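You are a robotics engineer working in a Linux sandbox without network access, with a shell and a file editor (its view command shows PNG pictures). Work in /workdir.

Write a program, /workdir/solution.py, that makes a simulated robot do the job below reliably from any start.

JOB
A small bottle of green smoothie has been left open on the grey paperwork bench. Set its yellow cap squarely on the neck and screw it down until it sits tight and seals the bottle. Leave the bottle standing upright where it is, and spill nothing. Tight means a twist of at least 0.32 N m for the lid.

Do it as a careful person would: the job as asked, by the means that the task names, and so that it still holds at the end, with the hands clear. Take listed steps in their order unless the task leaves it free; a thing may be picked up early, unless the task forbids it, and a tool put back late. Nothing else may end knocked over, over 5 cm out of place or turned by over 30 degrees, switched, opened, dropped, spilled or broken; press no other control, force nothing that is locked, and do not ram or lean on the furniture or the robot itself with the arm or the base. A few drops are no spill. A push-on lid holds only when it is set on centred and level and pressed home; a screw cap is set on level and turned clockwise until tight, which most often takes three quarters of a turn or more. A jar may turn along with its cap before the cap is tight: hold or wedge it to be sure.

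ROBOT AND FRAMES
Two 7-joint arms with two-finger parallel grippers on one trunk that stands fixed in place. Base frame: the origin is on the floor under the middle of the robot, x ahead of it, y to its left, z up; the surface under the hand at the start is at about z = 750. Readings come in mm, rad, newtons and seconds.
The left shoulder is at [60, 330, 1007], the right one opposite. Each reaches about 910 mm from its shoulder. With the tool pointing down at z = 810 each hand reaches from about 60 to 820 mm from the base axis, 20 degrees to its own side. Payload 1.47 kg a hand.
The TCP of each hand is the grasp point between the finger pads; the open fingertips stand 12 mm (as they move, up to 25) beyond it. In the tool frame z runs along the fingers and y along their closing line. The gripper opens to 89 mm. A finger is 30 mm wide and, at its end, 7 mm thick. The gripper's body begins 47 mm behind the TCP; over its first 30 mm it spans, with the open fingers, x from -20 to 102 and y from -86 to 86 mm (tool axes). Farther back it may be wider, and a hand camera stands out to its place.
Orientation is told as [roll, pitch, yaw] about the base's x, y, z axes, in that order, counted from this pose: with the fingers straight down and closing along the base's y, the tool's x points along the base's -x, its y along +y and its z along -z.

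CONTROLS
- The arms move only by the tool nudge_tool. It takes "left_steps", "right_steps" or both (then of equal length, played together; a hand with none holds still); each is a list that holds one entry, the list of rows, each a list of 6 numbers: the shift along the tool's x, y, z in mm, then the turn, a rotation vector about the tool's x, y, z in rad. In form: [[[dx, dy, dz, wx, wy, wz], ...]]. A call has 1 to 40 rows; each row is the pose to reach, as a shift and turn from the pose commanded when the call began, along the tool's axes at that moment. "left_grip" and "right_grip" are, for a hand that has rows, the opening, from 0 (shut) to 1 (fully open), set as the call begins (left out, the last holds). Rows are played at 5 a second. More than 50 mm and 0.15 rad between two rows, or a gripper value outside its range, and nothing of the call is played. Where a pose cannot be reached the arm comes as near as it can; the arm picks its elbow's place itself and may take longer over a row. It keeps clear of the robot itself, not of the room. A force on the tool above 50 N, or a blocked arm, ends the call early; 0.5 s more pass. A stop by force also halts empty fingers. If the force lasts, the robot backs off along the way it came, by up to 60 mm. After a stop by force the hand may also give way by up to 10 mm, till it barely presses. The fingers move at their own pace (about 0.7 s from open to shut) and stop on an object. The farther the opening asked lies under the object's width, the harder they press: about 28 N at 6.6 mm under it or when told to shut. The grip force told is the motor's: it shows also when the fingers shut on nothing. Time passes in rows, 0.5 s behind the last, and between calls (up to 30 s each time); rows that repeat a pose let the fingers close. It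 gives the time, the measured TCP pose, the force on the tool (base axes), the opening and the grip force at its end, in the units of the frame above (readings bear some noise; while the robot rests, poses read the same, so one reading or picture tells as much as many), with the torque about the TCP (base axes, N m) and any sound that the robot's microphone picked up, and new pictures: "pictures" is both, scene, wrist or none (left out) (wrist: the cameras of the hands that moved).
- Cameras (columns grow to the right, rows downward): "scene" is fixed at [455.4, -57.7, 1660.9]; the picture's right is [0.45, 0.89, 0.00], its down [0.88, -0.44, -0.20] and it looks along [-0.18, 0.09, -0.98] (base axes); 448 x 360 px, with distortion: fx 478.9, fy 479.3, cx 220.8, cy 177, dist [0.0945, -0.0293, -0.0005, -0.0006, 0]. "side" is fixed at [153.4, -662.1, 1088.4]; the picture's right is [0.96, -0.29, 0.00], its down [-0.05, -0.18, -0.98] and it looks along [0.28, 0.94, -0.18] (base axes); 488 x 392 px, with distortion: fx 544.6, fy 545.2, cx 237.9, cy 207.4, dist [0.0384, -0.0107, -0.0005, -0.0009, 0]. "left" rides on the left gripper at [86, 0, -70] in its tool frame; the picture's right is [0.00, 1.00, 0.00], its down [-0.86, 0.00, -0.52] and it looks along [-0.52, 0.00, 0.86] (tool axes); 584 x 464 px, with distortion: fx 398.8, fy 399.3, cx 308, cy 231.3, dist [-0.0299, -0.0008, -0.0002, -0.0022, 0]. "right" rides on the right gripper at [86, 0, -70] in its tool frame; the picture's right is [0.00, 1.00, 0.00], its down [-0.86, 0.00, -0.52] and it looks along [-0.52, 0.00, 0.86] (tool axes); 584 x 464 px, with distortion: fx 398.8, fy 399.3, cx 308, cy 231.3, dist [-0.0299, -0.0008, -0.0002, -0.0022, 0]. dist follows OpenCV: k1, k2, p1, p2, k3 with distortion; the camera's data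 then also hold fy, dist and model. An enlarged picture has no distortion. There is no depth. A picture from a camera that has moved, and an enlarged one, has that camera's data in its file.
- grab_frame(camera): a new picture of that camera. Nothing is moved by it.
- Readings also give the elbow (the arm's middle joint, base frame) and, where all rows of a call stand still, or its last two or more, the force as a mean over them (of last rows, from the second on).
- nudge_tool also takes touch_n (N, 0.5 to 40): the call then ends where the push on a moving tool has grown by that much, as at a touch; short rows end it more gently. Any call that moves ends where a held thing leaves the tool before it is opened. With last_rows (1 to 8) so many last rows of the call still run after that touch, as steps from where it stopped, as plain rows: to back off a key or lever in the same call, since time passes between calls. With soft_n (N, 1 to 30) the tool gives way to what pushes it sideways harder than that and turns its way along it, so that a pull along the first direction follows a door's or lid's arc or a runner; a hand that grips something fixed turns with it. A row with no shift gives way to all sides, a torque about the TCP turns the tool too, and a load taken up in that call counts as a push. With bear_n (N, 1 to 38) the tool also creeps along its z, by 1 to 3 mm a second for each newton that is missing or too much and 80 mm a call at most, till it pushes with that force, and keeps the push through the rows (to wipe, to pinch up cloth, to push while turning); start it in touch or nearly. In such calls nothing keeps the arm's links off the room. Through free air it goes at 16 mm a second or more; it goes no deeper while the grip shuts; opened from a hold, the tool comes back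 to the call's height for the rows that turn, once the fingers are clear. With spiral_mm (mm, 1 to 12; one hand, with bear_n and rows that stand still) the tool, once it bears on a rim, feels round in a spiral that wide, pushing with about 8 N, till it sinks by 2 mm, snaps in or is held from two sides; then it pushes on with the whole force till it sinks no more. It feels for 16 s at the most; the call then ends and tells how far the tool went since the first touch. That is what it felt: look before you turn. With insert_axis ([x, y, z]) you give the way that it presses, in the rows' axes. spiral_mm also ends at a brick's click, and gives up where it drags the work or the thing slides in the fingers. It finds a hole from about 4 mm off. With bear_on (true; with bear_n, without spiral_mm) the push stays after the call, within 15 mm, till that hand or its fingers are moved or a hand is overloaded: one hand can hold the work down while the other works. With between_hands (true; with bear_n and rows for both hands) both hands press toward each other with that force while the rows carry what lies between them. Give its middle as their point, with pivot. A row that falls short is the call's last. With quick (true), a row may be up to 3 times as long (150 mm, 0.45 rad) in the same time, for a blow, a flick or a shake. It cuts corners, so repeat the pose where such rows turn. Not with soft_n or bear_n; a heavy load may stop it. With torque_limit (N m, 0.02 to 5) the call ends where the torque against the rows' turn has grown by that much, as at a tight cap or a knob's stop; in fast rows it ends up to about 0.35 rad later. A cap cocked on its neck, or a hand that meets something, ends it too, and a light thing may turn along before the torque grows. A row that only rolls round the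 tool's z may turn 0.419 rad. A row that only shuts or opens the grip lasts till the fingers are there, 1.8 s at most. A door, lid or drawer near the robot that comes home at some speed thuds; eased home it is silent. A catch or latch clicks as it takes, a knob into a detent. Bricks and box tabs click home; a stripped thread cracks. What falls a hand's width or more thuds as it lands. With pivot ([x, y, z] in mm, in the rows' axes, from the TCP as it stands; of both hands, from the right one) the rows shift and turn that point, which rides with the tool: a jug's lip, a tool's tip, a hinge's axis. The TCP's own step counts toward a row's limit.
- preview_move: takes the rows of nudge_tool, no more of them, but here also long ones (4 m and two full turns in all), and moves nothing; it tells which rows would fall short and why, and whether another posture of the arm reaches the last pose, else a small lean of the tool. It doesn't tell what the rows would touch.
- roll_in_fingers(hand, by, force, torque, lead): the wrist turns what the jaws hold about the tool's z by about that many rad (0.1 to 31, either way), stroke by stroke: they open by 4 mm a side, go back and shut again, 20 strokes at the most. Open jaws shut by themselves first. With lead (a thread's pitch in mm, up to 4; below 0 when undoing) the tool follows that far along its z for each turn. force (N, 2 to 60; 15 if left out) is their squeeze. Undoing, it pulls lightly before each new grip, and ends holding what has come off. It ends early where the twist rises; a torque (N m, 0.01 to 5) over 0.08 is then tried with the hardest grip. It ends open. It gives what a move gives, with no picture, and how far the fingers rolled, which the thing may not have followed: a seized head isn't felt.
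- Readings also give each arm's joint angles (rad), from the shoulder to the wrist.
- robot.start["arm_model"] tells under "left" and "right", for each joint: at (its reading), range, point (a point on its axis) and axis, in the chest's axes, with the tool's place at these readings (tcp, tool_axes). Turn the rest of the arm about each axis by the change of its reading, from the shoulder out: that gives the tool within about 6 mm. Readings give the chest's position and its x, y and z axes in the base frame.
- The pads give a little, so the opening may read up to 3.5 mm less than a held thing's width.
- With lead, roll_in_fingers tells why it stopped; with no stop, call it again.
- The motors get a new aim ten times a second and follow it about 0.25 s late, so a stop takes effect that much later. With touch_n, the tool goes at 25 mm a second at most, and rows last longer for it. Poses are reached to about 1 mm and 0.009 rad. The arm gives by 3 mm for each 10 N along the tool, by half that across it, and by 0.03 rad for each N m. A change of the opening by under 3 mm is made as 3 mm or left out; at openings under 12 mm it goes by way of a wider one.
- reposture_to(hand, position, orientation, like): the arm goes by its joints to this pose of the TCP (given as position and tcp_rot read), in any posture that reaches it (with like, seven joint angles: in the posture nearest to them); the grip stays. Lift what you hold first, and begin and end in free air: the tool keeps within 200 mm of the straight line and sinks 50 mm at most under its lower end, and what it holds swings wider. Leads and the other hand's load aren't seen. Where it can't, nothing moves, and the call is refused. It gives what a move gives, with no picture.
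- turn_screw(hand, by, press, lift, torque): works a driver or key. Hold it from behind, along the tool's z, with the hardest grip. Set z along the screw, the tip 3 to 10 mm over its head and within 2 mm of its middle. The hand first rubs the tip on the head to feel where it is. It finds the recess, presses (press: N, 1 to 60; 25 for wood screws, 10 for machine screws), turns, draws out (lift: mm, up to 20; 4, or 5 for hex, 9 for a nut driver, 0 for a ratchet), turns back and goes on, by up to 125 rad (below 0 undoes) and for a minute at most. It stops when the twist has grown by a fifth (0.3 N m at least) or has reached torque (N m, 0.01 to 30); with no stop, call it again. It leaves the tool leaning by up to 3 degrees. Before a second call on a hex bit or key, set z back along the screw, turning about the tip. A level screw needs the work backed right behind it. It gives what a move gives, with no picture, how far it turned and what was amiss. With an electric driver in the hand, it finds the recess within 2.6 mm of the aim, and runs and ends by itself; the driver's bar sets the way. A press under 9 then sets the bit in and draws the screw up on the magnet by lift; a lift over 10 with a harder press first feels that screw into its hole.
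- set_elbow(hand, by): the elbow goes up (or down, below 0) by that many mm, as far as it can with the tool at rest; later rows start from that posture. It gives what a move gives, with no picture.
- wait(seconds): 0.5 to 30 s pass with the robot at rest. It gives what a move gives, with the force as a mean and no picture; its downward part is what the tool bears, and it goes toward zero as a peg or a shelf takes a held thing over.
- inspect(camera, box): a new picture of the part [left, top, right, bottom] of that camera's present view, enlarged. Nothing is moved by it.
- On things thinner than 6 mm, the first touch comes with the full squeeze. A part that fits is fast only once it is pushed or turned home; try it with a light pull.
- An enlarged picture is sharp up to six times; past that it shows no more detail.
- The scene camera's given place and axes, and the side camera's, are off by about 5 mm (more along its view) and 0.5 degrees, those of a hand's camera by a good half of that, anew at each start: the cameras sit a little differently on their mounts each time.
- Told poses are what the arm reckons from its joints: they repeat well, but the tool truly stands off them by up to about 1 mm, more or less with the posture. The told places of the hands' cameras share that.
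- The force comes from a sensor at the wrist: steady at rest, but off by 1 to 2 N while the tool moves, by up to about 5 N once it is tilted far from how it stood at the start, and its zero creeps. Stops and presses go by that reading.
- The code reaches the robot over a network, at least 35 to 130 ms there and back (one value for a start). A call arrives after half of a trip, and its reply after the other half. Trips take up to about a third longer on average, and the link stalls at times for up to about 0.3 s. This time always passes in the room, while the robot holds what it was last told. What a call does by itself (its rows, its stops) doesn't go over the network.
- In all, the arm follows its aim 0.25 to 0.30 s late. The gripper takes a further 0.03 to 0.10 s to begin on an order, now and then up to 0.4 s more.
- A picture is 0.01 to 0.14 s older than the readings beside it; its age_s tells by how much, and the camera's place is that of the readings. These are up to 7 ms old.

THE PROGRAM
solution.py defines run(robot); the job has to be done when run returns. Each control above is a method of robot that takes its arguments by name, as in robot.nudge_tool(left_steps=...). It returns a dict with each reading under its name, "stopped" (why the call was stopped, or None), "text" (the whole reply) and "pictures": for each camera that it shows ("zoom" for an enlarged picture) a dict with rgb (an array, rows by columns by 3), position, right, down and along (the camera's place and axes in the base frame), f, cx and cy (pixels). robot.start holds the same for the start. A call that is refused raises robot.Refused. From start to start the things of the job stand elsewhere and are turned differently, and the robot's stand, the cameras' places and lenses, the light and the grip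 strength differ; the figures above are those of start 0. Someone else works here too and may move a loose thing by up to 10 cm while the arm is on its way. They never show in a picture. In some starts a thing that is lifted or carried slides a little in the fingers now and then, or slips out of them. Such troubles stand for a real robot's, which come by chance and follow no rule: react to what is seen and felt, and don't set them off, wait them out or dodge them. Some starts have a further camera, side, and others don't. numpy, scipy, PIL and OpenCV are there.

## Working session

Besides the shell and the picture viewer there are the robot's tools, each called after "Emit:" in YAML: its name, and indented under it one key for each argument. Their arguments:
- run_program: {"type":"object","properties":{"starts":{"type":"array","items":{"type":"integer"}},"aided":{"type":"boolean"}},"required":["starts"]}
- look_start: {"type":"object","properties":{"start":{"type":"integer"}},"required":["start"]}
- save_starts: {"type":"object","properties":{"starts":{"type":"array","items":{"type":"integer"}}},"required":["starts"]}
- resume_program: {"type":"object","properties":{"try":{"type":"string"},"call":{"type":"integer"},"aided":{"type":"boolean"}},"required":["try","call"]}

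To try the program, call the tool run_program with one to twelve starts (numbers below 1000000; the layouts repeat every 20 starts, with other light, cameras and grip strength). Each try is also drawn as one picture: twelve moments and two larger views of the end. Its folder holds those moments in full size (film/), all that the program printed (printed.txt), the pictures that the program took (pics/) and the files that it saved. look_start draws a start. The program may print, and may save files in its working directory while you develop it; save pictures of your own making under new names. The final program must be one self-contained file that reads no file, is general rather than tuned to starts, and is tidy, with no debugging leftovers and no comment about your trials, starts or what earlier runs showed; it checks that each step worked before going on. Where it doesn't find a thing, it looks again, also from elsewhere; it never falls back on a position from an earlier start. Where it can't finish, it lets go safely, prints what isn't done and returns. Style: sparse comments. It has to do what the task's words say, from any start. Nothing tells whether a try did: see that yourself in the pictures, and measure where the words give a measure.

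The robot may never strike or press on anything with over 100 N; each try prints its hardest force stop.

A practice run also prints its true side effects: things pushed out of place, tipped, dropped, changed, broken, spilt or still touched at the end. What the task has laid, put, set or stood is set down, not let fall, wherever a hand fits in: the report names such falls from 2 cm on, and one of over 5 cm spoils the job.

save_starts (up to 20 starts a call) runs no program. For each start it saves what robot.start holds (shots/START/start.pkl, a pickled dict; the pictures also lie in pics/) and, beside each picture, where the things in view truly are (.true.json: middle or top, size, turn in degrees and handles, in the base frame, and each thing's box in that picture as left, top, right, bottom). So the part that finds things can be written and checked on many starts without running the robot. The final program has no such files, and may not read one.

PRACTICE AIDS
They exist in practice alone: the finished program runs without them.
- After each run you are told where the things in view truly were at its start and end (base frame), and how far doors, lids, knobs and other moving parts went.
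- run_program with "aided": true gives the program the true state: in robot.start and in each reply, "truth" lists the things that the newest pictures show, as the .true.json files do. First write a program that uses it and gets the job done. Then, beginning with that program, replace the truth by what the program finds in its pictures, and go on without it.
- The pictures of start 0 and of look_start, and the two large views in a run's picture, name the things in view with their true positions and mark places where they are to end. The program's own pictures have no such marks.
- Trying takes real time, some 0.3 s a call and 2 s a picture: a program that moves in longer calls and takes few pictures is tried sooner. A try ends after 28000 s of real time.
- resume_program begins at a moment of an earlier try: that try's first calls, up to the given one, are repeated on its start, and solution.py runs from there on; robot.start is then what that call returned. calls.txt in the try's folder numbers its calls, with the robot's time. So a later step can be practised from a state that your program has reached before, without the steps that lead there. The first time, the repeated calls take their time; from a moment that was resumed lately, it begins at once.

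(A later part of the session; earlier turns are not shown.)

Emit:
run_program:
  starts: [18,4,0,3]
  aided: true

```text
start 18: the program ran to its end; ended at 114 s after 107 calls; force stops 0; side effects: none; picture: runs/012_start18/film.png
truly, at the start (base frame, mm): smoothie bottle middle [497.0, 119.0, 824.0], turned 23.0 degrees; lid middle [490.0, -10.0, 757.0], turned 180.0 degrees; set of order forms middle [675.0, -60.0, 752.0], turned -88.0 degrees; set of invoices middle [675.0, -230.0, 756.0], turned -90.0 degrees; set of invoices middle [675.0, -230.0, 752.0], turned -92.0 degrees; set of contract pages middle [675.0, 110.0, 752.0], turned -92.0 degrees; printing calculator power switch middle [809.0, -37.0, 787.0], turned to -12.0 degrees (shut -12.0, open 12.0)
truly, at the end (base frame, mm): smoothie bottle middle [494.0, 119.0, 824.0], turned 22.0 degrees; lid middle [494.0, 119.0, 897.0], turned 180.0 degrees; set of contract pages middle [675.0, 110.0, 752.0], turned -92.0 degrees; training certificate middle [675.0, 280.0, 750.0], its own corners [[574.0, 359.0, 751.0], [567.0, 211.0, 750.0], [776.0, 201.0, 750.0], [784.0, 348.0, 750.0]], 100% lying open; set of order forms middle [675.0, -60.0, 752.0], turned -88.0 degrees; printing calculator zero key middle [805.0, 85.0, 785.0], slid to -0.0 (shut 0.0, open 2.0); training certificate middle [675.0, 445.0, 750.0], its own corners [[569.0, 516.0, 750.0], [572.0, 368.0, 750.0], [782.0, 373.0, 750.0], [778.0, 521.0, 751.0]], 100% lying open; printing calculator total key middle [805.0, 60.0, 785.0], slid to -0.0 (shut 0.0, open 2.0); printing calculator one key middle [830.0, 85.0, 785.0], slid to -0.0 (shut 0.0, open 2.0); printing calculator two key middle [830.0,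 60.0, 785.0], slid to -0.0 (shut 0.0, open 2.0); printing calculator three key middle [830.0, 35.0, 785.0], slid to -0.0 (shut 0.0, open 2.0); printing calculator power switch middle [809.0, -37.0, 787.0], turned to -12.0 degrees (shut -12.0, open 12.0); printing calculator plus key middle [830.0, 10.0, 785.0], slid to -0.0 (shut 0.0, open 2.0); printing calculator five key middle [855.0, 60.0, 785.0], slid to -0.0 (shut 0.0, open 2.0); printing calculator six key middle [855.0, 35.0, 785.0], slid to -0.0 (shut 0.0, open 2.0); set of invoices middle [675.0, -230.0, 756.0], turned -90.0 degrees
truly, parts that move: printing calculator power switch turns from -12 (shut) to 12 (open) degrees: -12 at the start, -12 to -12 on the way, -12 at the end; label printer print key slides from 0 (shut) to 2 (open) mm: -0 at the start, -0 to -0 on the way, -0 at the end; printing calculator zero key slides from 0 (shut) to 2 (open) mm: -0 at the start, -0 to -0 on the way, -0 at the end; printing calculator total key slides from 0 (shut) to 2 (open) mm: -0 at the start, -0 to -0 on the way, -0 at the end; printing calculator one key slides from 0 (shut) to 2 (open) mm: -0 at the start, -0 to -0 on the way, -0 at the end; printing calculator two key slides from 0 (shut) to 2 (open) mm: -0 at the start, -0 to -0 on the way, -0 at the end; printing calculator four key slides from 0 (shut) to 2 (open) mm: -0 at the start, -0 to -0 on the way, -0 at the end; printing calculator three key slides from 0 (shut) to 2 (open) mm: -0 at the start, -0 to -0 on the way, -0 at the end

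start 4: the program ran to its end; ended at 130 s after 107 calls; force stops 0; side effects: none; picture: runs/012_start4/film.png
truly, at the start (base frame, mm): smoothie bottle middle [449.0, 66.0, 824.0], turned -79.0 degrees; lid middle [440.0, -110.0, 757.0], turned 180.0 degrees; training certificate middle [625.0, 180.0, 750.0], its own corners [[524.0, 259.0, 751.0], [517.0, 111.0, 750.0], [726.0, 101.0, 750.0], [734.0, 248.0, 750.0]], 100% lying open; training certificate middle [625.0, 345.0, 750.0], its own corners [[519.0, 416.0, 750.0], [522.0, 268.0, 750.0], [732.0, 273.0, 750.0], [728.0, 421.0, 751.0]], 100% lying open; set of contract pages middle [625.0, 10.0, 752.0], turned -92.0 degrees
truly, at the end (base frame, mm): smoothie bottle middle [449.0, 67.0, 824.0], turned -83.0 degrees; lid middle [449.0, 67.0, 897.0], turned 180.0 degrees; set of contract pages middle [625.0, 10.0, 752.0], turned -92.0 degrees; training certificate middle [625.0, 180.0, 750.0], its own corners [[524.0, 259.0, 751.0], [517.0, 111.0, 750.0], [726.0, 101.0, 750.0], [734.0, 248.0, 750.0]], 100% lying open; training certificate middle [625.0, 345.0, 750.0], its own corners [[519.0, 416.0, 750.0], [522.0, 268.0, 750.0], [732.0, 273.0, 750.0], [728.0, 421.0, 751.0]], 100% lying open; set of order forms middle [625.0, -160.0, 752.0], turned -88.0 degrees; printing calculator zero key middle [755.0, -15.0, 785.0], slid to -0.0 (shut 0.0, open 2.0); printing calculator total key middle [755.0, -40.0, 785.0], slid to -0.0 (shut 0.0, open 2.0); printing calculator one key middle [780.0, -15.0, 785.0], slid to -0.0 (shut 0.0, open 2.0); label printer print key middle [833.0, 97.0, 838.0], slid to -0.0 (shut 0.0, open 2.0); pencil middle [622.0, 490.0, 753.0], turned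 -179.0 degrees; pencil middle [622.0, 520.0, 753.0], turned 178.0 degrees
truly, parts that move: label printer print key slides from 0 (shut) to 2 (open) mm: -0 at the start, -0 to -0 on the way, -0 at the end; printing calculator zero key slides from 0 (shut) to 2 (open) mm: -0 at the start, -0 to -0 on the way, -0 at the end; printing calculator total key slides from 0 (shut) to 2 (open) mm: -0 at the start, -0 to -0 on the way, -0 at the end; printing calculator one key slides from 0 (shut) to 2 (open) mm: -0 at the start, -0 to -0 on the way, -0 at the end; printing calculator two key slides from 0 (shut) to 2 (open) mm: -0 at the start, -0 to -0 on the way, -0 at the end; printing calculator four key slides from 0 (shut) to 2 (open) mm: -0 at the start, -0 to -0 on the way, -0 at the end; printing calculator three key slides from 0 (shut) to 2 (open) mm: -0 at the start, -0 to -0 on the way, -0 at the end; printing calculator five key slides from 0 (shut) to 2 (open) mm: -0 at the start, -0 to -0 on the way, -0 at the end

start 0: the program ran to its end; ended at 137 s after 108 calls; force stops 0; side effects: none; picture: runs/012_start0/film.png
truly, at the start (base frame, mm): smoothie bottle middle [485.0, 32.0, 824.0], turned -87.0 degrees; lid middle [440.0, -60.0, 757.0], turned 180.0 degrees; set of invoices middle [625.0, -280.0, 756.0], turned -90.0 degrees; set of invoices middle [625.0, -280.0, 752.0], turned -92.0 degrees; set of order forms middle [625.0, -110.0, 752.0], turned -88.0 degrees
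truly, at the end (base frame, mm): smoothie bottle middle [486.0, 32.0, 824.0], turned -83.0 degrees; lid middle [486.0, 32.0, 897.0], turned 174.0 degrees; set of contract pages middle [625.0, 60.0, 752.0], turned -92.0 degrees; training certificate middle [625.0, 230.0, 750.0], its own corners [[524.0, 309.0, 751.0], [517.0, 161.0, 750.0], [726.0, 151.0, 750.0], [734.0, 298.0, 750.0]], 100% lying open; set of order forms middle [625.0, -110.0, 752.0], turned -88.0 degrees; printing calculator zero key middle [755.0, 35.0, 785.0], slid to -0.0 (shut 0.0, open 2.0); printing calculator total key middle [755.0, 10.0, 785.0], slid to -0.0 (shut 0.0, open 2.0); printing calculator one key middle [780.0, 35.0, 785.0], slid to -0.0 (shut 0.0, open 2.0); printing calculator two key middle [780.0, 10.0, 785.0], slid to -0.0 (shut 0.0, open 2.0); printing calculator four key middle [805.0, 35.0, 785.0], slid to -0.0 (shut 0.0, open 2.0); training certificate middle [625.0, 395.0, 750.0], its own corners [[519.0, 466.0, 750.0], [522.0, 318.0, 750.0], [732.0, 323.0, 750.0], [728.0, 471.0, 751.0]], 100% lying open; label printer print key middle [833.0, 147.0, 838.0], slid to -0.0 (shut 0.0, open 2.0); set of invoices middle [625.0, -280.0, 756.0], turned -90.0 degrees; set of invoices middle [625.0, -280.0, 752.0], turned -92.0 degrees; label printer middle [865.0, 200.0, 792.0], turned -90.0 degrees; label printer lid middle [909.0, 200.0, 858.0], turned to -0.0 degrees (shut 0.0, open 100.0)
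truly, parts that move: printing calculator zero key slides from 0 (shut) to 2 (open) mm: -0 at the start, -0 to -0 on the way, -0 at the end; label printer print key slides from 0 (shut) to 2 (open) mm: -0 at the start, -0 to -0 on the way, -0 at the end; printing calculator total key slides from 0 (shut) to 2 (open) mm: -0 at the start, -0 to -0 on the way, -0 at the end; printing calculator one key slides from 0 (shut) to 2 (open) mm: -0 at the start, -0 to -0 on the way, -0 at the end; printing calculator two key slides from 0 (shut) to 2 (open) mm: -0 at the start, -0 to -0 on the way, -0 at the end; printing calculator four key slides from 0 (shut) to 2 (open) mm: -0 at the start, -0 to -0 on the way, -0 at the end; printing calculator three key slides from 0 (shut) to 2 (open) mm: -0 at the start, -0 to -0 on the way, -0 at the end; printing calculator five key slides from 0 (shut) to 2 (open) mm: -0 at the start, -0 to -0 on the way, -0 at the end

start 3: the program ran to its end; ended at 117 s after 107 calls; force stops 0; side effects: none; picture: runs/012_start3/film.png
truly, at the start (base frame, mm): smoothie bottle middle [435.0, 79.0, 824.0], turned -53.0 degrees; lid middle [440.0, -60.0, 757.0], turned 180.0 degrees; set of order forms middle [625.0, -110.0, 752.0], turned -88.0 degrees; set of invoices middle [625.0, -280.0, 756.0], turned -90.0 degrees; set of invoices middle [625.0, -280.0, 752.0], turned -92.0 degrees; set of contract pages middle [625.0, 60.0, 752.0], turned -92.0 degrees; printing calculator power switch middle [759.0, -87.0, 787.0], turned to -12.0 degrees (shut -12.0, open 12.0); training certificate middle [625.0, 230.0, 750.0], its own corners [[524.0, 309.0, 751.0], [517.0, 161.0, 750.0], [726.0, 151.0, 750.0],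 [734.0, 298.0, 750.0]], 100% lying open; printing calculator total key middle [755.0, 10.0, 785.0], slid to -0.0 (shut 0.0, open 2.0); printing calculator plus key middle [780.0, -40.0, 785.0], slid to -0.0 (shut 0.0, open 2.0)
truly, at the end (base frame, mm): smoothie bottle middle [433.0, 78.0, 824.0], turned -57.0 degrees; lid middle [433.0, 78.0, 897.0], turned -180.0 degrees; set of contract pages middle [625.0, 60.0, 752.0], turned -92.0 degrees; training certificate middle [625.0, 230.0, 750.0], its own corners [[524.0, 309.0, 751.0], [517.0, 161.0, 750.0], [726.0, 151.0, 750.0], [734.0, 298.0, 750.0]], 100% lying open; set of order forms middle [625.0, -110.0, 752.0], turned -88.0 degrees; training certificate middle [625.0, 395.0, 750.0], its own corners [[519.0, 466.0, 750.0], [522.0, 318.0, 750.0], [732.0, 323.0, 750.0], [728.0, 471.0, 751.0]], 100% lying open; printing calculator zero key middle [755.0, 35.0, 785.0], slid to -0.0 (shut 0.0, open 2.0); printing calculator total key middle [755.0, 10.0, 785.0], slid to -0.0 (shut 0.0, open 2.0); printing calculator one key middle [780.0, 35.0, 785.0], slid to -0.0 (shut 0.0, open 2.0); printing calculator two key middle [780.0, 10.0, 785.0], slid to -0.0 (shut 0.0, open 2.0); printing calculator three key middle [780.0, -15.0, 785.0], slid to -0.0 (shut 0.0, open 2.0); label printer print key middle [833.0, 147.0, 838.0], slid to -0.0 (shut 0.0, open 2.0); printing calculator power switch middle [759.0, -87.0, 787.0], turned to -12.0 degrees (shut -12.0, open 12.0); printing calculator plus key middle [780.0, -40.0, 785.0], slid to -0.0 (shut 0.0, open 2.0); printing calculator four key middle [805.0, 35.0, 785.0], slid to -0.0 (shut 0.0, open 2.0); printing calculator five key middle [805.0, 10.0, 785.0],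 slid to -0.0 (shut 0.0, open 2.0)
truly, parts that move: printing calculator power switch turns from -12 (shut) to 12 (open) degrees: -12 at the start, -12 to -12 on the way, -12 at the end; printing calculator total key slides from 0 (shut) to 2 (open) mm: -0 at the start, -0 to -0 on the way, -0 at the end; printing calculator plus key slides from 0 (shut) to 2 (open) mm: -0 at the start, -0 to -0 on the way, -0 at the end; label printer print key slides from 0 (shut) to 2 (open) mm: -0 at the start, -0 to -0 on the way, -0 at the end; printing calculator zero key slides from 0 (shut) to 2 (open) mm: -0 at the start, -0 to -0 on the way, -0 at the end; printing calculator one key slides from 0 (shut) to 2 (open) mm: -0 at the start, -0 to -0 on the way, -0 at the end; printing calculator two key slides from 0 (shut) to 2 (open) mm: -0 at the start, -0 to -0 on the way, -0 at the end; printing calculator four key slides from 0 (shut) to 2 (open) mm: -0 at the start, -0 to -0 on the way, -0 at the end
```

```bash
cd /workdir; for s in 18 4 0 3; do echo == $s; grep -v '^   !' runs/012_start$s/log.txt | sed -n '/held 5/,$p' | grep -v 'take\|way up\|plan\|loose' | cut -c1-130; done
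```

```text
== 18
   held 53.5 27.3 [ 3.6 -0.5 -0.7]
      collar [490.2  116.12 887.53] 0.91 guess [490.2  116.56 883.  ] score 0.85
      collar [491.95 122.09 884.83] 0.87 guess [491.7  122.56 880.  ] score 0.79
      collar [496.8  118.36 882.61] 0.92 guess [496.2  119.56 875.5 ] score 0.97
   calibration [493.57 118.47  -1.77   3.16   1.99] misfit [-0.44 -0.2  -0.01  0.37 -0.27  0.01  0.07  0.47 -0.  ]
   gripped [488.8  -9.5 777.9] 39.9 28.2 [0.1 0.  0. ]
      held [ 0.75 -0.   19.73] [ 0.  0. -1.] seen [ 1.13  0.   20.04] 0.80
      collar [493.06 119.36 880.83] 0.92 guess [492.07 119.97 875.5 ] score 0.89
N [493.57 118.47 883.  ] slid [493.31 118.12 883.  ] yaw 103.07396142710807 1.976
      held [ 0.75 -0.   19.73] [ 0.  0. -1.] seen [ 0.3   0.   19.67] 0.81
      collar [488.66 115.34 880.57] 1.00 guess [487.57 112.47 878.5 ] score 1.01
CALL 38
G 0 0 err [-1.39  0.7 ] h 900.6 897.6 F [ 0.81 -0.84 -1.9 ] T [-50.97  -1.57  10.  ]
G 1 0 err [0.86 0.84] h 906.5 906.4 F [ 0.16  0.65 -0.9 ] T [ 86.97 -20.87 -10.  ]
G 0 1 err [-0.39  0.25] h 906.3 906.2 F [ 0.22  0.36 -3.2 ] T [-14.96 -24.01   0.  ]
G -1 0 err [ 0.15 -0.3 ] h 901.2 897.8 F [ 0.12 -0.07  0.  ] T [-14.26  17.22  10.  ]
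G 0 -1 err [0.11 0.1 ] h 906.3 906.3 F [ 0.25  0.67 -3.4 ] T [-38.96  -9.05 -20.  ]
G 1 1 err [-0.12  0.54] h 906.2 906.2 F [-0.14  0.58 -4.1 ] T [  8.36 -80.19 -10.  ]
G -1 1 err [-0.48  0.09] h 906.3 906.2 F [-0.07  0.29 -3.5 ] T [-34.62 104.89  10.  ]
G -1 -1 err [ 0.47 -0.25] h 900.4 898.0 F [ 0.23  0.77 -2.6 ] T [ 22.44  36.01 -10.  ]
G 1 -1 err [1.29 1.33] h 906.5 906.4 F [ 0.94  0.83 -0.1 ] T [20.17 45.75  0.  ]
G 2 0 err [0.41 0.67] h 906.1 906.1 F [-0.04  0.61 -3.7 ] T [-24.01  14.96 -20.  ]
G 0 2 err [ 0.88 -0.46] h 906.2 906.2 F [ 0.1   0.43 -3.2 ] T [ 1.38 82.45 10.  ]
G -2 0 err [ 0.4  -0.17] h 906.2 906.2 F [ 1.06  0.76 -3.7 ] T [ 8.17 53.23  0.  ]
G 0 -2 err [0.24 0.11] h 906.2 906.2 F [ 0.71  0.47 -3.1 ] T [-92.88 -42.1  -20.  ]
      held [ 0.75 -0.   19.73] [ 0.  0. -1.] seen [ 0.6   0.   19.77] 0.80
      collar [488.96 115.74 880.58] 1.00 guess [489.07 115.47 880.  ] score 1.03
      held [ 0.75 -0.   19.73] [ 0.  0. -1.] seen [ 0.58  0.   19.94] 0.80
      held [ 0.75 -0.   19.73] [ 0.  0. -1.] seen [ 0.37  0.   19.96] 0.80
      collar [493.14 120.16 880.65] 0.92 guess [492.07 121.47 874.  ] score 0.93
      held [ 0.75 -0.   19.73] [ 0.  0. -1.] seen [ 0.59  0.   20.27] 0.80
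   touch 897.6 [0.4 0.2 0.4]
      held [ 0.75 -0.   19.73] [ 0.  0. -1.] seen [ 0.49  0.   19.96] 0.79
== 4
   held 53.2 27.5 [-0.7 -1.1  1.1]
      collar [443.62  64.98 885.45] 0.94 guess [442.77  65.18 883.  ] score 0.92
      collar [450.17  69.99 883.35] 0.89 guess [450.27  69.68 878.5 ] score 0.82
      collar [451.02  61.9  880.85] 0.91 guess [450.27  62.18 875.5 ] score 0.78
   calibration [448.79  65.13  -4.23   2.03   0.21] misfit [-0.64 -0.15  0.01  0.43 -0.46  0.    0.21  0.61 -0.01]
   gripped [ 438.7 -109.6  777.7] 40.0 27.4 [ 0.1  0.1 -0.1]
      held [ 0.24 -0.   20.  ] [-0.  0. -1.] seen [ 0.05  0.   20.33] 0.83
      collar [448.74  65.85 881.13] 0.89 guess [448.79  66.63 875.5 ] score 0.86
N [448.79  65.13 883.  ] slid [448.85  64.81 883.  ] yaw 97.91848718785769 1.965
      held [ 0.24 -0.   20.  ] [-0.  0. -1.] seen [-0.17  0.   20.11] 0.84
      collar [448.87  63.87 881.44] 0.92 guess [448.79  63.63 881.5 ] score 1.00
CALL 38
G 0 0 err [-0.62  0.57] h 900.6 897.0 F [-0.03 -0.51  0.6 ] T [ 11.54  62.18 -10.  ]
G 1 0 err [-0.1  -0.12] h 905.7 905.6 F [ 0.46  1.07 -3.4 ] T [ 30.83 -76.48 -30.  ]
G 0 1 err [-0.01 -0.44] h 905.7 902.3 F [-0.26 -0.34 -0.5 ] T [ 36.6  -45.39 -10.  ]
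G -1 0 err [-0.1   0.41] h 901.1 897.4 F [ 0.61 -0.02 -0.6 ] T [ 39.62   5.51 -10.  ]
G 0 -1 err [0.54 0.52] h 899.9 897.3 F [-0.25  0.37 -1.9 ] T [ -7.15 -21.19 -10.  ]
G 1 1 err [-0.03  0.5 ] h 905.6 905.5 F [ 0.33  0.55 -3.4 ] T [ 46.51 -44.01 -20.  ]
G -1 1 err [0.26 0.47] h 900.6 897.4 F [ 0.8  -2.11  0.4 ] T [ 8.53 11.28  0.  ]
G -1 -1 err [-0.16  0.39] h 905.8 905.7 F [ 0.27  0.95 -4.  ] T [ 0.26 70.71 10.  ]
G 1 -1 err [-0.38 -0.07] h 900.6 897.5 F [-0.77  1.2   0.  ] T [-66.58 -29.45 -20.  ]
G 2 0 err [0.27 0.17] h 906.1 905.8 F [-0.69 -0.1  -3.3 ] T [-77.6   49.78  10.  ]
G 0 2 err [ 0.11 -0.11] h 905.7 905.7 F [-0.28 -0.14 -3.  ] T [ 25.58  33.85 -10.  ]
G -2 0 err [-0.06  0.07] h 905.8 905.8 F [ 0.07  0.92 -3.4 ] T [ -3.87 100.42  10.  ]
G 0 -2 err [-0.09  0.22] h 905.7 905.7 F [ 0.37  0.96 -3.5 ] T [-60.81   1.64  10.  ]
      held [ 0.24 -0.   20.  ] [-0.  0. -1.] seen [-0.01  0.   20.31] 0.79
      collar [449.08  64.09 881.99] 0.90 guess [448.79  63.63 881.5 ] score 1.01
      held [ 0.24 -0.   20.  ] [-0.  0. -1.] seen [-0.27  0.   19.88] 0.82
      held [ 0.24 -0.   20.  ] [-0.  0. -1.] seen [ 0.18  0.   20.03] 0.82
      collar [448.76  66.06 880.97] 0.91 guess [448.79  66.63 875.5 ] score 0.84
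      held [ 0.24 -0.   20.  ] [-0.  0. -1.] seen [-0.11  0.   19.96] 0.80
   touch 897.3 [0.3 0.3 0.4]
      held [ 0.24 -0.   20.  ] [-0.  0. -1.] seen [-0.66  0.   20.29] 0.79
== 0
   held 52.9 27.6 [-2.4  2.5  6.6]
      collar [486.25  29.17 883.38] 0.93 guess [486.07  29.03 880.  ] score 0.72
      collar [483.49  31.51 883.39] 0.96 guess [483.07  32.03 878.5 ] score 0.90
      collar [487.41  32.61 881.12] 1.00 guess [487.57  33.53 875.5 ] score 0.88
   calibration [485.49  30.77   1.8    1.24  -0.37] misfit [-0.3  -0.18  0.    0.27 -0.15 -0.    0.03  0.33  0.  ]
   gripped [439.4 -59.9 777.3] 40.3 28.4 [-0.2  0.   0.2]
      held [ 0.13  0.   19.6 ] [-0. -0. -1.] seen [-0.25 -0.   19.9 ] 0.90
      collar [485.96  31.43 881.21] 1.00 guess [485.49  30.77 878.5 ] score 0.92
N [485.49  30.77 883.  ] slid [485.64  30.41 883.  ] yaw 73.22400621771921 1.95
      held [ 0.13  0.   19.6 ] [-0. -0. -1.] seen [-0.25 -0.   19.68] 0.81
      collar [487.69  31.88 884.55] 0.82 guess [486.99  30.77 883.  ] score 1.05
CALL 38
G 0 0 err [-0.53 -0.02] h 900.4 897.5 F [-0.51  0.05 -0.1 ] T [-29.64  40.27   0.  ]
G 1 0 err [-0.5   0.61] h 904.9 904.8 F [ 0.39  0.61 -3.5 ] T [ -7.74 -60.33 -10.  ]
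G 0 1 err [-0.54  0.34] h 900.6 896.7 F [-0.12 -0.38 -0.3 ] T [-10.49  34.5    0.  ]
G -1 0 err [-0.24 -0.65] h 900.8 897.2 F [-0.1   0.34  0.1 ] T [ 8.66 28.72  0.  ]
G 0 -1 err [ 0.24 -0.3 ] h 904.3 904.3 F [ 0.18  0.26 -3.6 ] T [-116.86   -6.55  -10.  ]
G 1 1 err [-0.17  0.03] h 904.0 904.0 F [ 0.71  0.62 -3.8 ] T [ -3.94 -82.37 -10.  ]
G -1 1 err [ 0.82 -0.92] h 901.0 895.7 F [-0.11 -0.7   0.6 ] T [-70.82  42.24 -10.  ]
G -1 -1 err [-0.58  0.25] h 900.7 897.1 F [0.  0.  0.3] T [ 0.  0. 10.]
G 1 -1 err [-0.28  0.6 ] h 904.4 904.3 F [ 0.58  0.87 -3.7 ] T [ -3.94 -82.37 -10.  ]
G 2 0 err [-0.9  -0.51] h 904.2 904.2 F [ 0.31  0.33 -3.4 ] T [-90.11 -56.39 -10.  ]
G 0 2 err [ 0.19 -0.67] h 904.2 904.1 F [ 0.34  0.42 -3.7 ] T [ 20.06 -37.38   0.  ]
G -2 0 err [0.7  0.52] h 901.1 897.7 F [ 0.16 -0.15  0.  ] T [-15.35 -16.26   0.  ]
G 0 -2 err [0.67 0.05] h 904.2 904.2 F [ 0.31  0.33 -3.4 ] T [-123.55    5.91    0.  ]
      held [ 0.13  0.   19.6 ] [-0. -0. -1.] seen [ 0.09 -0.   18.32] 0.82
      collar [488.06  31.85 884.62] 0.86 guess [488.49  29.27 883.  ] score 1.04
      held [ 0.13  0.   19.6 ] [-0. -0. -1.] seen [-0.38  0.   18.61] 0.87
      held [ 0.13  0.   19.6 ] [-0. -0. -1.] seen [-0.07 -0.   18.73] 0.84
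      collar [485.93  31.37 881.57] 1.00 guess [485.49  30.77 880.  ] score 0.91
      held [ 0.13  0.   19.6 ] [-0. -0. -1.] seen [-0.13  0.   18.81] 0.87
   touch 904.2 [-0.1 -0.1  0.4]
   spiral 895.6 [485.6  32.1 915.2] [-0.2 -1.7  7.2]
      held [ 0.13  0.   19.6 ] [-0. -0. -1.] seen [-0.49  0.   18.88] 0.81
== 3
   held 52.4 27.2 [ 0.5  0.1 -0.1]
      collar [432.8   78.5  886.32] 0.94 guess [434.03  78.37 884.5 ] score 0.85
      collar [431.8   78.6  884.83] 0.93 guess [431.03  78.37 878.5 ] score 0.83
      collar [432.74  80.3  881.89] 1.00 guess [432.53  79.87 880.  ] score 0.96
   calibration [432.62  78.46   0.82   0.09   1.35] misfit [-0.57 -0.08  0.    0.31 -0.4  -0.    0.26  0.49 -0.  ]
   gripped [440.5 -60.3 778.4] 40.4 27.3 [-0.1 -0.1  0.2]
      held [ 0.35 -0.   20.35] [-0. -0. -1.] seen [-0.52 -0.   20.66] 0.78
      collar [432.21  79.71 880.53] 0.96 guess [432.62  81.46 874.  ] score 0.91
N [432.62  78.46 883.  ] slid [432.1   78.24 883.  ] yaw 84.85504945887493 1.915
      held [ 0.35 -0.   20.35] [-0. -0. -1.] seen [ 0.16 -0.   20.15] 0.79
      collar [428.1   72.52 876.28] 1.00 guess [428.12  73.96 877.  ] score 0.97
CALL 38
G 0 0 err [ 0.28 -0.37] h 900.5 897.4 F [ 0.21  1.19 -0.3 ] T [29.88 -2.69 10.  ]
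G 1 0 err [-0.75  0.43] h 900.8 897.4 F [-0.63 -0.34  0.2 ] T [ 16.33 -41.63   0.  ]
G 0 1 err [-0.43 -0.41] h 905.8 905.7 F [ 0.1  -0.01 -3.4 ] T [12.65 28.98  0.  ]
G -1 0 err [0.41 0.01] h 905.9 905.8 F [ 0.04  0.5  -4.3 ] T [-43.52  74.2   10.  ]
G 0 -1 err [-0.98  0.04] h 905.6 905.6 F [ 0.13  0.29 -3.2 ] T [-76.09  47.01   0.  ]
G 1 1 err [ 0.3  -0.06] h 900.3 897.4 F [-0.15 -1.69 -0.1 ] T [176.58 -46.02  20.  ]
G -1 1 err [-0.36 -0.62] h 906.0 905.9 F [ 0.26  0.68 -3.7 ] T [65.14 54.38 10.  ]
G -1 -1 err [-0.39 -0.13] h 905.9 905.9 F [ 0.24  0.48 -3.7 ] T [-5.48 50.7  10.  ]
G 1 -1 err [-0.56  0.11] h 900.3 897.5 F [ 0.38  0.87 -1.5 ] T [-7.27 30.78  0.  ]
G 2 0 err [-0.02 -0.43] h 905.9 905.9 F [ 0.55  0.55 -4.  ] T [-65.14 -54.38 -30.  ]
G 0 2 err [-0.5   0.11] h 905.9 905.8 F [ 0.36  0.67 -3.9 ] T [15.34 58.86 10.  ]
G -2 0 err [-0.74  0.6 ] h 906.0 905.9 F [ 0.33  0.37 -3.6 ] T [-65.23  56.08 -10.  ]
G 0 -2 err [ 0.73 -0.12] h 906.0 905.9 F [ 0.14  0.39 -4.  ] T [-65.23  56.08   0.  ]
      held [ 0.35 -0.   20.35] [-0. -0. -1.] seen [ 0.02 -0.   20.74] 0.79
      collar [428.21  71.66 876.25] 0.96 guess [428.12  70.96 875.5 ] score 0.98
      held [ 0.35 -0.   20.35] [-0. -0. -1.] seen [-0.34 -0.   20.6 ] 0.79
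      held [ 0.35 -0.   20.35] [-0. -0. -1.] seen [-0.23 -0.   20.49] 0.80
      collar [432.81  78.78 880.92] 1.00 guess [432.62  79.96 874.  ] score 0.96
      held [ 0.35 -0.   20.35] [-0. -0. -1.] seen [-0.12 -0.   20.42] 0.80
   touch 897.7 [-0.4 -0.2  1. ]
      held [ 0.35 -0.   20.35] [-0. -0. -1.] seen [-0.52 -0.   20.75] 0.81
```

```bash
cd /workdir; cat dev/build.sh; wc -l dev/main.py; sed -n 1,450p dev/main.py
```

```text
#!/bin/bash
# build.sh final | debug [extra.py]
cd /workdir
if [ "$1" = final ]; then grep -v '#D$' dev/main.py | python3 -c "
import sys,re
t=sys.stdin.read(); t=re.sub(r'\n\n\n+(?=UP = )','\n\n',t); open('solution.py','w').write(t)"
else cat dev/main.py $2 > solution.py; fi
python3 -m py_compile solution.py && wc -l solution.py
861 dev/main.py
"""Screw the yellow cap onto the smoothie bottle: the left hand holds the bottle, the right one works the cap."""

from typing import NamedTuple

import cv2
import numpy as np
from scipy.optimize import least_squares
from scipy.spatial.transform import Rotation

np.set_printoptions(precision=2, suppress=True, linewidth=200)  #D

UP = np.array([0.0, 0.0, 1.0])
DOWN = np.diag([-1.0, 1.0, -1.0])

# Lengths are in mm. A profile lists (radius, height) about the middle of a round part.
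BENCH = 750.0
CAP_RADIUS, CAP_HALF = 20.5, 7.7
CAP_PROFILE = [(20.5, -7.7), (19.85, 4.8), (19.05, 6.6), (17.2, 7.4)]
COLLAR_PROFILE = [(20.1, -2.2), (20.1, 2.2)]
BODY_PROFILE = [(28.0, -46.0), (28.0, 46.0)]
BODY_HEIGHT = BENCH + 46
HOLD_HEIGHT = BENCH + 70
LIQUID_HEIGHT = BENCH + 92
COLLAR_HEIGHT = BENCH + 133
RIM_HEIGHT = BENCH + 148
SEATED_HEIGHT = BENCH + 147
CARRY_HEIGHT = BENCH + 210
TRAVEL_HEIGHT = BENCH + 240

FULL_OPENING, CAP_OPENING = 89.0, 56.0
FINGER_REACH, FINGER_HALF = 24.5, 15.0
GRIP_DEPTH = 19.8
# Fingers, linkage, body, wrist and camera as (low corner, high corner) in the tool's frame.
HAND_BOXES = np.array([
    [[-15, -40, -25], [15, 40, 22]],
    [[-20, -70, -80], [20, 70, -15]],
    [[-33, -47, -170], [33, 47, -47]],
    [[-48, -48, -320], [48, 48, -170]],
    [[0, -20, -115], [115, 20, -58]],
], float)
SIDE_POSTURE = [0.0, 0.6, 0.0, 2.25, 1.45, 1.5, -2.85]
ROLL_LIMIT = 2.8
LEAN_TOWARD_CAMERA, LEAN_AWAY = np.radians(35), np.radians(-55)

AIM_TORQUE, ENOUGH_TORQUE = 0.52, 0.38
ATTEMPTS = 12


class Setback(Exception):
    """A step did not work; the job goes on from a fresh look."""


class Hopeless(Exception):
    """The job cannot be finished."""


class Cap(NamedTuple):
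    centre: np.ndarray
    axis: np.ndarray
    fit: float

    @property
    def tilt(self):
        return np.arccos(min(1.0, abs(self.axis[2])))

    @property
    def on_edge(self):
        return self.tilt > 1.0

    @property
    def upright(self):
        return self.axis[2] > 0.55


# ---------------------------------------------------------------- geometry

def unit(vector):
    return vector / np.linalg.norm(vector, axis=-1, keepdims=True)


def rot(vector):
    return Rotation.from_rotvec(vector).as_matrix()


def rotvec(matrix):
    return Rotation.from_matrix(matrix).as_rotvec()


def at_height(point, z):
    return np.array([point[0], point[1], z])


def gap(a, b):
    return np.hypot(a[0] - b[0], a[1] - b[1])


def across(axis):
    first = unit(np.cross(axis, [0.6, 0.8, 0.05]))
    return np.array([first, np.cross(axis, first)])


def rings(profile, centre, axis=UP, count=60):
    angles = np.arange(count) * 2 * np.pi / count
    circle = np.c_[np.cos(angles), np.sin(angles)] @ across(axis)
    return np.vstack([centre + radius * circle + height * axis for radius, height in profile])


def pointing_down(yaw, lean=0.0):
    """Tool axes; a positive lean lowers the camera's side."""
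    return rot(UP * yaw) @ DOWN @ rot([0, -lean, 0])


def pointing_level(heading, dip=0.04):
    return pointing_down(heading + np.pi, dip - np.pi / 2)


def grasp_point(cap, lean):
    """Where the cap's middle has to be in the tool's frame, so that the fingers stay off the bench."""
    if cap.on_edge:
        return np.array([0.0, 0.0, GRIP_DEPTH])
    x = 9.0 * lean / LEAN_TOWARD_CAMERA
    corner = (FINGER_HALF - x) * np.sin(lean)
    return np.array([x, 0.0, FINGER_REACH - (FINGER_REACH - GRIP_DEPTH - corner) / np.cos(lean)])


def hand_points(position, axes):
    grid = np.stack(np.meshgrid(*[np.linspace(0, 1, 6)] * 3), -1).reshape(-1, 3)
    return np.vstack([low + grid * (high - low) for low, high in HAND_BOXES]) @ axes.T + position


def clearance(position, axes, points):
    """Least distance from the points to a hand that comes to this pose along its fingers."""
    local = (points - position) @ axes
    low, high = HAND_BOXES[:, 0, None] - 300 * UP, HAND_BOXES[:, 1, None]
    return np.linalg.norm(np.maximum(np.maximum(low - local, local - high), 0), axis=-1).min()


# ---------------------------------------------------------------- vision

class View:
    """An undistorted, white-balanced picture with its camera and its colour maps."""

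    def __init__(self, picture, offset=0.0):
        self.origin = np.array(picture["position"]) + offset
        self.axes = np.array([picture["right"], picture["down"], picture["along"]])
        self.focal = np.array([picture["f"], picture.get("fy", picture["f"])])
        self.middle = np.array([picture["cx"], picture["cy"]])
        matrix = np.vstack([np.c_[np.diag(self.focal), self.middle], UP])
        rgb = cv2.undistort(np.float32(picture["rgb"]), matrix, np.array(picture.get("dist", [0] * 5), float))
        high, low = rgb.max(2), rgb.min(2)
        grey = rgb[(high - low < 0.35 * high) & (high > 35) & (high < 235)]
        if len(grey) > 100:
            rgb /= np.median(grey / grey.mean(1, keepdims=True), 0)
        self.rgb = cv2.GaussianBlur(rgb, (0, 0), 0.7)
        r, g, b = np.moveaxis(self.rgb, 2, 0)
        brightness = self.rgb.max(2) + 25
        off_hue = 2.5 * np.maximum(g - r, 0) + 2 * np.maximum(0.6 * r - g, 0)
        self.chroma = np.maximum((r + g) / 2 - b - off_hue, 0)
        self.yellow = self.chroma / brightness
        self.green = np.minimum(g - b, 3 * (g - r)) / brightness

    def project(self, points):
        local = (points - self.origin) @ self.axes.T
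        return local[..., :2] / np.maximum(local[..., 2:], 1.0) * self.focal + self.middle

    def trace(self, pixel, z):
        """The point at that height which the pixel shows; None where its ray does not go down."""
        ray = np.append((pixel - self.middle) / self.focal, 1.0) @ self.axes
        return self.origin + ray * (z - self.origin[2]) / ray[2] if ray[2] < -0.1 else None

    def slide(self, point, z):
        """The point at that height which lies in line with this one."""
        return self.origin + (point - self.origin) * (z - self.origin[2]) / (point[2] - self.origin[2])

    def shows(self, pixels):
        return ((pixels > 2) & (pixels < np.array(self.rgb.shape[1::-1]) - 3)).all(-1)

    def outline(self, points):
        pixels = self.project(points)
        return pixels[cv2.convexHull(np.float32(pixels), returnPoints=False)[:, 0]]

    def region(self, polygon, scale=1.0):
        middle = polygon.mean(0)
        corners = np.int32(np.clip(middle + scale * (polygon - middle), -5000, 5000).round())
        return cv2.fillConvexPoly(np.zeros(self.rgb.shape[:2], np.uint8), corners, 1) > 0


def sample(image, pixels):
    return cv2.remap(image, np.float32(pixels), None, cv2.INTER_LINEAR)


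def normals(polygon):
    edges = unit(np.roll(polygon, -1, 0) - polygon)
    return np.c_[edges[:, 1], -edges[:, 0]]


def spread(polygon, count):
    """Evenly spaced points on a polygon, and the outward direction at each."""
    closed = np.vstack([polygon, polygon[:1]])
    length = np.r_[0, np.cumsum(np.linalg.norm(np.diff(closed, axis=0), axis=1))]
    at = (np.arange(count) + 0.5) * length[-1] / count
    points = np.c_[np.interp(at, length, closed[:, 0]), np.interp(at, length, closed[:, 1])]
    return points, normals(polygon)[np.searchsorted(length, at) - 1]


def area_middle(polygon):
    moments = cv2.moments(np.float32(polygon))
    return np.array([moments["m10"], moments["m01"]]) / moments["m00"]


def on_bench(place):
    return place is not None and 150 < place[0] < 820 and abs(place[1]) < 700


def match_patches(view, mask, profile, height):
    """(score, place) where a patch of the mask has the outline of an upright thing, best first."""
    _, _, stats, middles = cv2.connectedComponentsWithStats(np.uint8(mask))
    found = []
    for area, pixel in zip(stats[1:, cv2.CC_STAT_AREA], middles[1:]):
        place = view.trace(pixel, height)
        if not on_bench(place):
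            continue
        polygon = view.outline(rings(profile, place))
        if not 0.1 < area / cv2.contourArea(np.float32(polygon)) < 2.5:
            continue
        for _ in range(4):
            rows, columns = np.nonzero(mask & view.region(polygon, 1.3))
            if len(rows) == 0 or place is None:
                break
            pixel = view.project(place) + [columns.mean(), rows.mean()] - area_middle(polygon)
            place = view.trace(pixel, height)
            if place is not None:
                polygon = view.outline(rings(profile, place))
        inner = view.region(polygon)
        if on_bench(place) and inner.any():
            around = view.region(polygon, 1.5) & ~view.region(polygon, 1.15)
            score = mask[inner].sum() / cv2.contourArea(np.float32(polygon)) - 2 * mask[around].sum() / inner.sum()
            found.append((score, place))
    return sorted(found, key=lambda item: -item[0])


def spot_bottle(view):
    return [item for item in match_patches(view, view.green > 0.2, BODY_PROFILE, BODY_HEIGHT) if item[0] > 0.2]


def spot_caps(view, bottle):
    """Like spot_bottle, with the yellow on the bottle itself left out."""
    own = view.region(view.outline(rings(COLLAR_PROFILE, at_height(bottle, COLLAR_HEIGHT))), 1.3)
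    matches = match_patches(view, (view.yellow > 0.28) & ~own, CAP_PROFILE, BENCH + CAP_HALF)
    return [item for item in matches if item[0] > 0.3 and gap(item[1], bottle) > 35]


def fit_outline(view, shape, guess, slack, leeway, facing=None):
    """Fit the silhouette of shape(params) to the yellow edges within leeway of it.

    Gives the params and the share of the silhouette that fits.
    """
    params, share = guess, 0.0
    widest = leeway * view.focal[0] / np.linalg.norm(guess[:3] - view.origin)
    for reach in np.geomspace(max(widest, 4), 2, 4):
        points, outward = spread(view.outline(shape(params)), 90)
        use = view.shows(points) & (True if facing is None else outward @ facing > -0.35)
        if use.sum() < 25:
            return params, 0.0
        points, outward = points[use], outward[use]
        steps = np.arange(-reach - 1, reach + 1.01, 0.25)
        chroma = sample(view.chroma, points[:, None] + outward[:, None] * steps[:, None])
        drop = chroma[:, :-8] - chroma[:, 8:]
        near_peak = np.abs(np.arange(drop.shape[1]) - drop.argmax(1)[:, None]) <= 8
        weight = np.maximum(drop - 0.6 * drop.max(1, keepdims=True), 0) * near_peak
        edges = points + outward * (weight @ steps[4:-4] / (weight.sum(1) + 1e-6))[:, None]
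        edges = edges[(drop.max(1) > 10) & (sample(view.yellow, (edges - 2 * outward)[None])[0] > 0.2)]
        if len(edges) < 15:
            return params, 0.0

        def misfit(trial):
            polygon = view.outline(shape(trial))
            sides = normals(polygon)
            return (edges @ sides.T - (polygon * sides).sum(1)).max(1)

        params = least_squares(lambda trial: np.r_[misfit(trial), (trial - guess) / slack], params, loss="cauchy",
                               f_scale=max(0.4, reach / 6), x_scale=slack, max_nfev=15).x
        share = np.sum(np.abs(misfit(params)) < 1.0) / len(points)
    return params, share


def measure_collar(view, near, reach=21.0):
    """The middle of the yellow collar below the bottle's neck, or None."""
    near = at_height(near, COLLAR_HEIGHT)
    toward = unit(at_height(view.origin - near, 0.0))
    circle = rings([(1.0, 0.0)], np.zeros(3), count=36)
    circle = circle[circle @ toward > -0.1]
    flat, tall = np.arange(-reach, reach + 0.1, 1.5), np.arange(-9.0, 9.1, 1.5)
    places = near + np.stack(np.meshgrid(flat, flat, tall), -1).reshape(-1, 3)

    def level(colours, radius, height):
        return np.clip(sample(colours, view.project(places[:, None] + radius * circle + height * UP)), 0, 0.4).mean(1)

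    score = (level(view.yellow, 19.7, 1) + level(view.yellow, 19.7, -1) - 1.2 * level(view.yellow, 23, -4)
             - 1.2 * level(view.yellow, 17, 6) + level(view.green, 12, LIQUID_HEIGHT - COLLAR_HEIGHT))
    guess = places[score.argmax()]
    facing = unit(view.project(guess + toward - UP) - view.project(guess))
    collar, share = fit_outline(view, lambda p: rings(COLLAR_PROFILE, p), guess, np.full(3, 20.0), 3.5, facing)
    print("      collar", collar, "%.2f" % share, "guess", guess, "score %.2f" % score.max())  #D
    return collar if share > 0.6 and abs(collar[2] - COLLAR_HEIGHT) < 14 else None


def measure_cap(view, centre, axis=UP):
    """The pose of a cap that lies about there. It is taken as tilted off that axis only where this fits better."""
    sideways = across(axis)

    def fit(leeway, sway):
        params, share = fit_outline(view, lambda p: rings(CAP_PROFILE, p[:3], unit(axis + p[3:] @ sideways)),
                                    np.r_[centre, 0, 0], np.array([20, 20, 20, sway, sway]), leeway)
        return Cap(params[:3], unit(axis + params[3:] @ sideways), share)

    level = max(fit(3, 1e-4), fit(12, 1e-4), key=lambda cap: cap.fit)
    if level.fit > 0.95:
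        return level
    tilted = max(fit(3, 0.15), fit(12, 0.15), key=lambda cap: cap.fit)
    return tilted if tilted.fit > level.fit + 0.08 and tilted.axis @ axis < np.cos(0.06) else level


def measure_loose_cap(view, place):
    """The pose of a cap that lies flat or stands on its edge near that place, or None."""
    options = [measure_cap(view, place)]
    raised = view.slide(place, place[2] + CAP_RADIUS - CAP_HALF)
    if options[0].fit < 0.9 or options[0].tilt > 0.15:
        options += [measure_cap(view, raised, rot(UP * a)[0]) for a in np.arange(6) * np.pi / 6]
    cap = max(options, key=lambda option: option.fit)
    print("      loose", cap.centre, cap.axis, "%.2f" % cap.fit, len(options))  #D
    return cap if cap.fit > 0.55 and BENCH - 10 < cap.centre[2] < RIM_HEIGHT + 40 else None


def tell_way_up(view, cap):
    """A flat cap with its axis set from the opening to the top. An open end shows a bright rim and a sharp edge."""
    up = cap.axis * np.sign(cap.axis[2])
    upright, inverted = measure_cap(view, cap.centre, up), measure_cap(view, cap.centre, -up)
    face = rings([(radius, -CAP_HALF) for radius in (19.4, 16.0, 14.5)], inverted.centre, inverted.axis)
    rim, *inner = sample(view.rgb[..., :2].mean(2), view.project(face).reshape(3, -1, 2))
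    contrast = np.median(1 - np.mean(inner, 0) / (rim + 1))
    print("      way up: fits %.2f %.2f contrast %.2f" % (upright.fit, inverted.fit, contrast))  #D
    return inverted if contrast + 0.5 * (inverted.fit - upright.fit) > 0.1 else upright


# ---------------------------------------------------------------- robot

class Link:
    """The robot and its newest readings."""

    def __init__(self, robot):
        self.robot = robot
        self.readings = dict(robot.start)

    def call(self, control, **arguments):
        try:
            reply = getattr(self.robot, control)(**arguments)
        except self.robot.Refused as refusal:
            raise Setback(f"{control} was refused: {refusal}") from None
        self.readings.update(reply)
        self.calls = getattr(self, "calls", 0) + 1  #D
        extra = [l for l in reply["text"].split("\n") if l.startswith(("stopped", "heard"))]  #D
        if reply["stopped"] or extra: print("   !", self.calls, control, str(reply["stopped"])[:75], [l for l in extra if l.startswith("heard")])  #D
        return reply

    def look(self, camera, offset=0.0):
        return View(self.call("grab_frame", camera=camera)["pictures"][camera], offset)


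class Hand:
    def __init__(self, link, name):
        self.link, self.name = link, name
        self.camera_offset = np.zeros(3)

    def read(self, key):
        return np.array(self.link.readings[f"{self.name}_{key}"])

    @property
    def position(self):
        return self.read("position")

    @property
    def axes(self):
        return Rotation.from_euler("xyz", self.read("tcp_rot")).as_matrix() @ DOWN

    @property
    def yaw(self):
        return np.arctan2(-self.axes[0, 1], self.axes[1, 1])

    @property
    def roll(self):
        return self.read("joint angles")[6]

    def look(self):
        return self.link.look(self.name, self.axes @ self.camera_offset)

    def play(self, rows, opening=None, **options):
        options[f"{self.name}_steps"] = [np.array(rows, float).tolist()]
        if opening is not None:
            options[f"{self.name}_grip"] = opening / FULL_OPENING
        return self.link.call("nudge_tool", **options)["stopped"]

    def move(self, position, axes=None, step=35.0, **options):
        """Go straight to a pose. Only a touch that was asked for may end the move short of it."""
        axes = self.axes if axes is None else axes
        way = np.r_[self.axes.T @ (position - self.position), rotvec(self.axes.T @ axes)]
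        count = int(np.clip(np.ceil(max(np.linalg.norm(way[:3]) / step, np.linalg.norm(way[3:]) / 0.14)), 1, 40))
        stopped = self.play(np.outer(np.arange(1, count + 1) / count, way), **options)
        if stopped and "touch_n" in options:
            return
        if np.linalg.norm(position - self.position) > 8 or np.linalg.norm(rotvec(self.axes.T @ axes)) > 0.06:
            raise Setback(f"the {self.name} hand did not get there ({stopped or 'out of reach'})")

    def shift(self, way, **options):
        self.move(self.position + way, **options)

    def spin(self, angle):
        count = int(np.ceil(abs(angle) / 0.35))
        if count and self.play(np.outer(np.arange(1, count + 1) / count, [0, 0, 0, 0, 0, angle])):
            raise Setback(f"the {self.name} wrist was stopped")

    def grip(self, opening):
        self.play(np.zeros((3, 6)), opening)
        return self.read("width")


# ---------------------------------------------------------------- the job

class Job:
    def __init__(self, robot):
        self.link = Link(robot)
        self.left, self.right = Hand(self.link, "left"), Hand(self.link, "right")
        self.first_views = [View(picture) for picture in robot.start["pictures"].values()]
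        self.bottle = None
        self.cap_place = None
        self.clearing = None
        self.left_level = False
        self.left_near = False
        self.bottle_held = False
        self.calibrated = False
        self.carrying = False
        self.grasp = None
        self.tight = False

    def work(self):
        for _ in range(ATTEMPTS):
            try:
                if self.advance():
                    return
            except Setback as setback:
```

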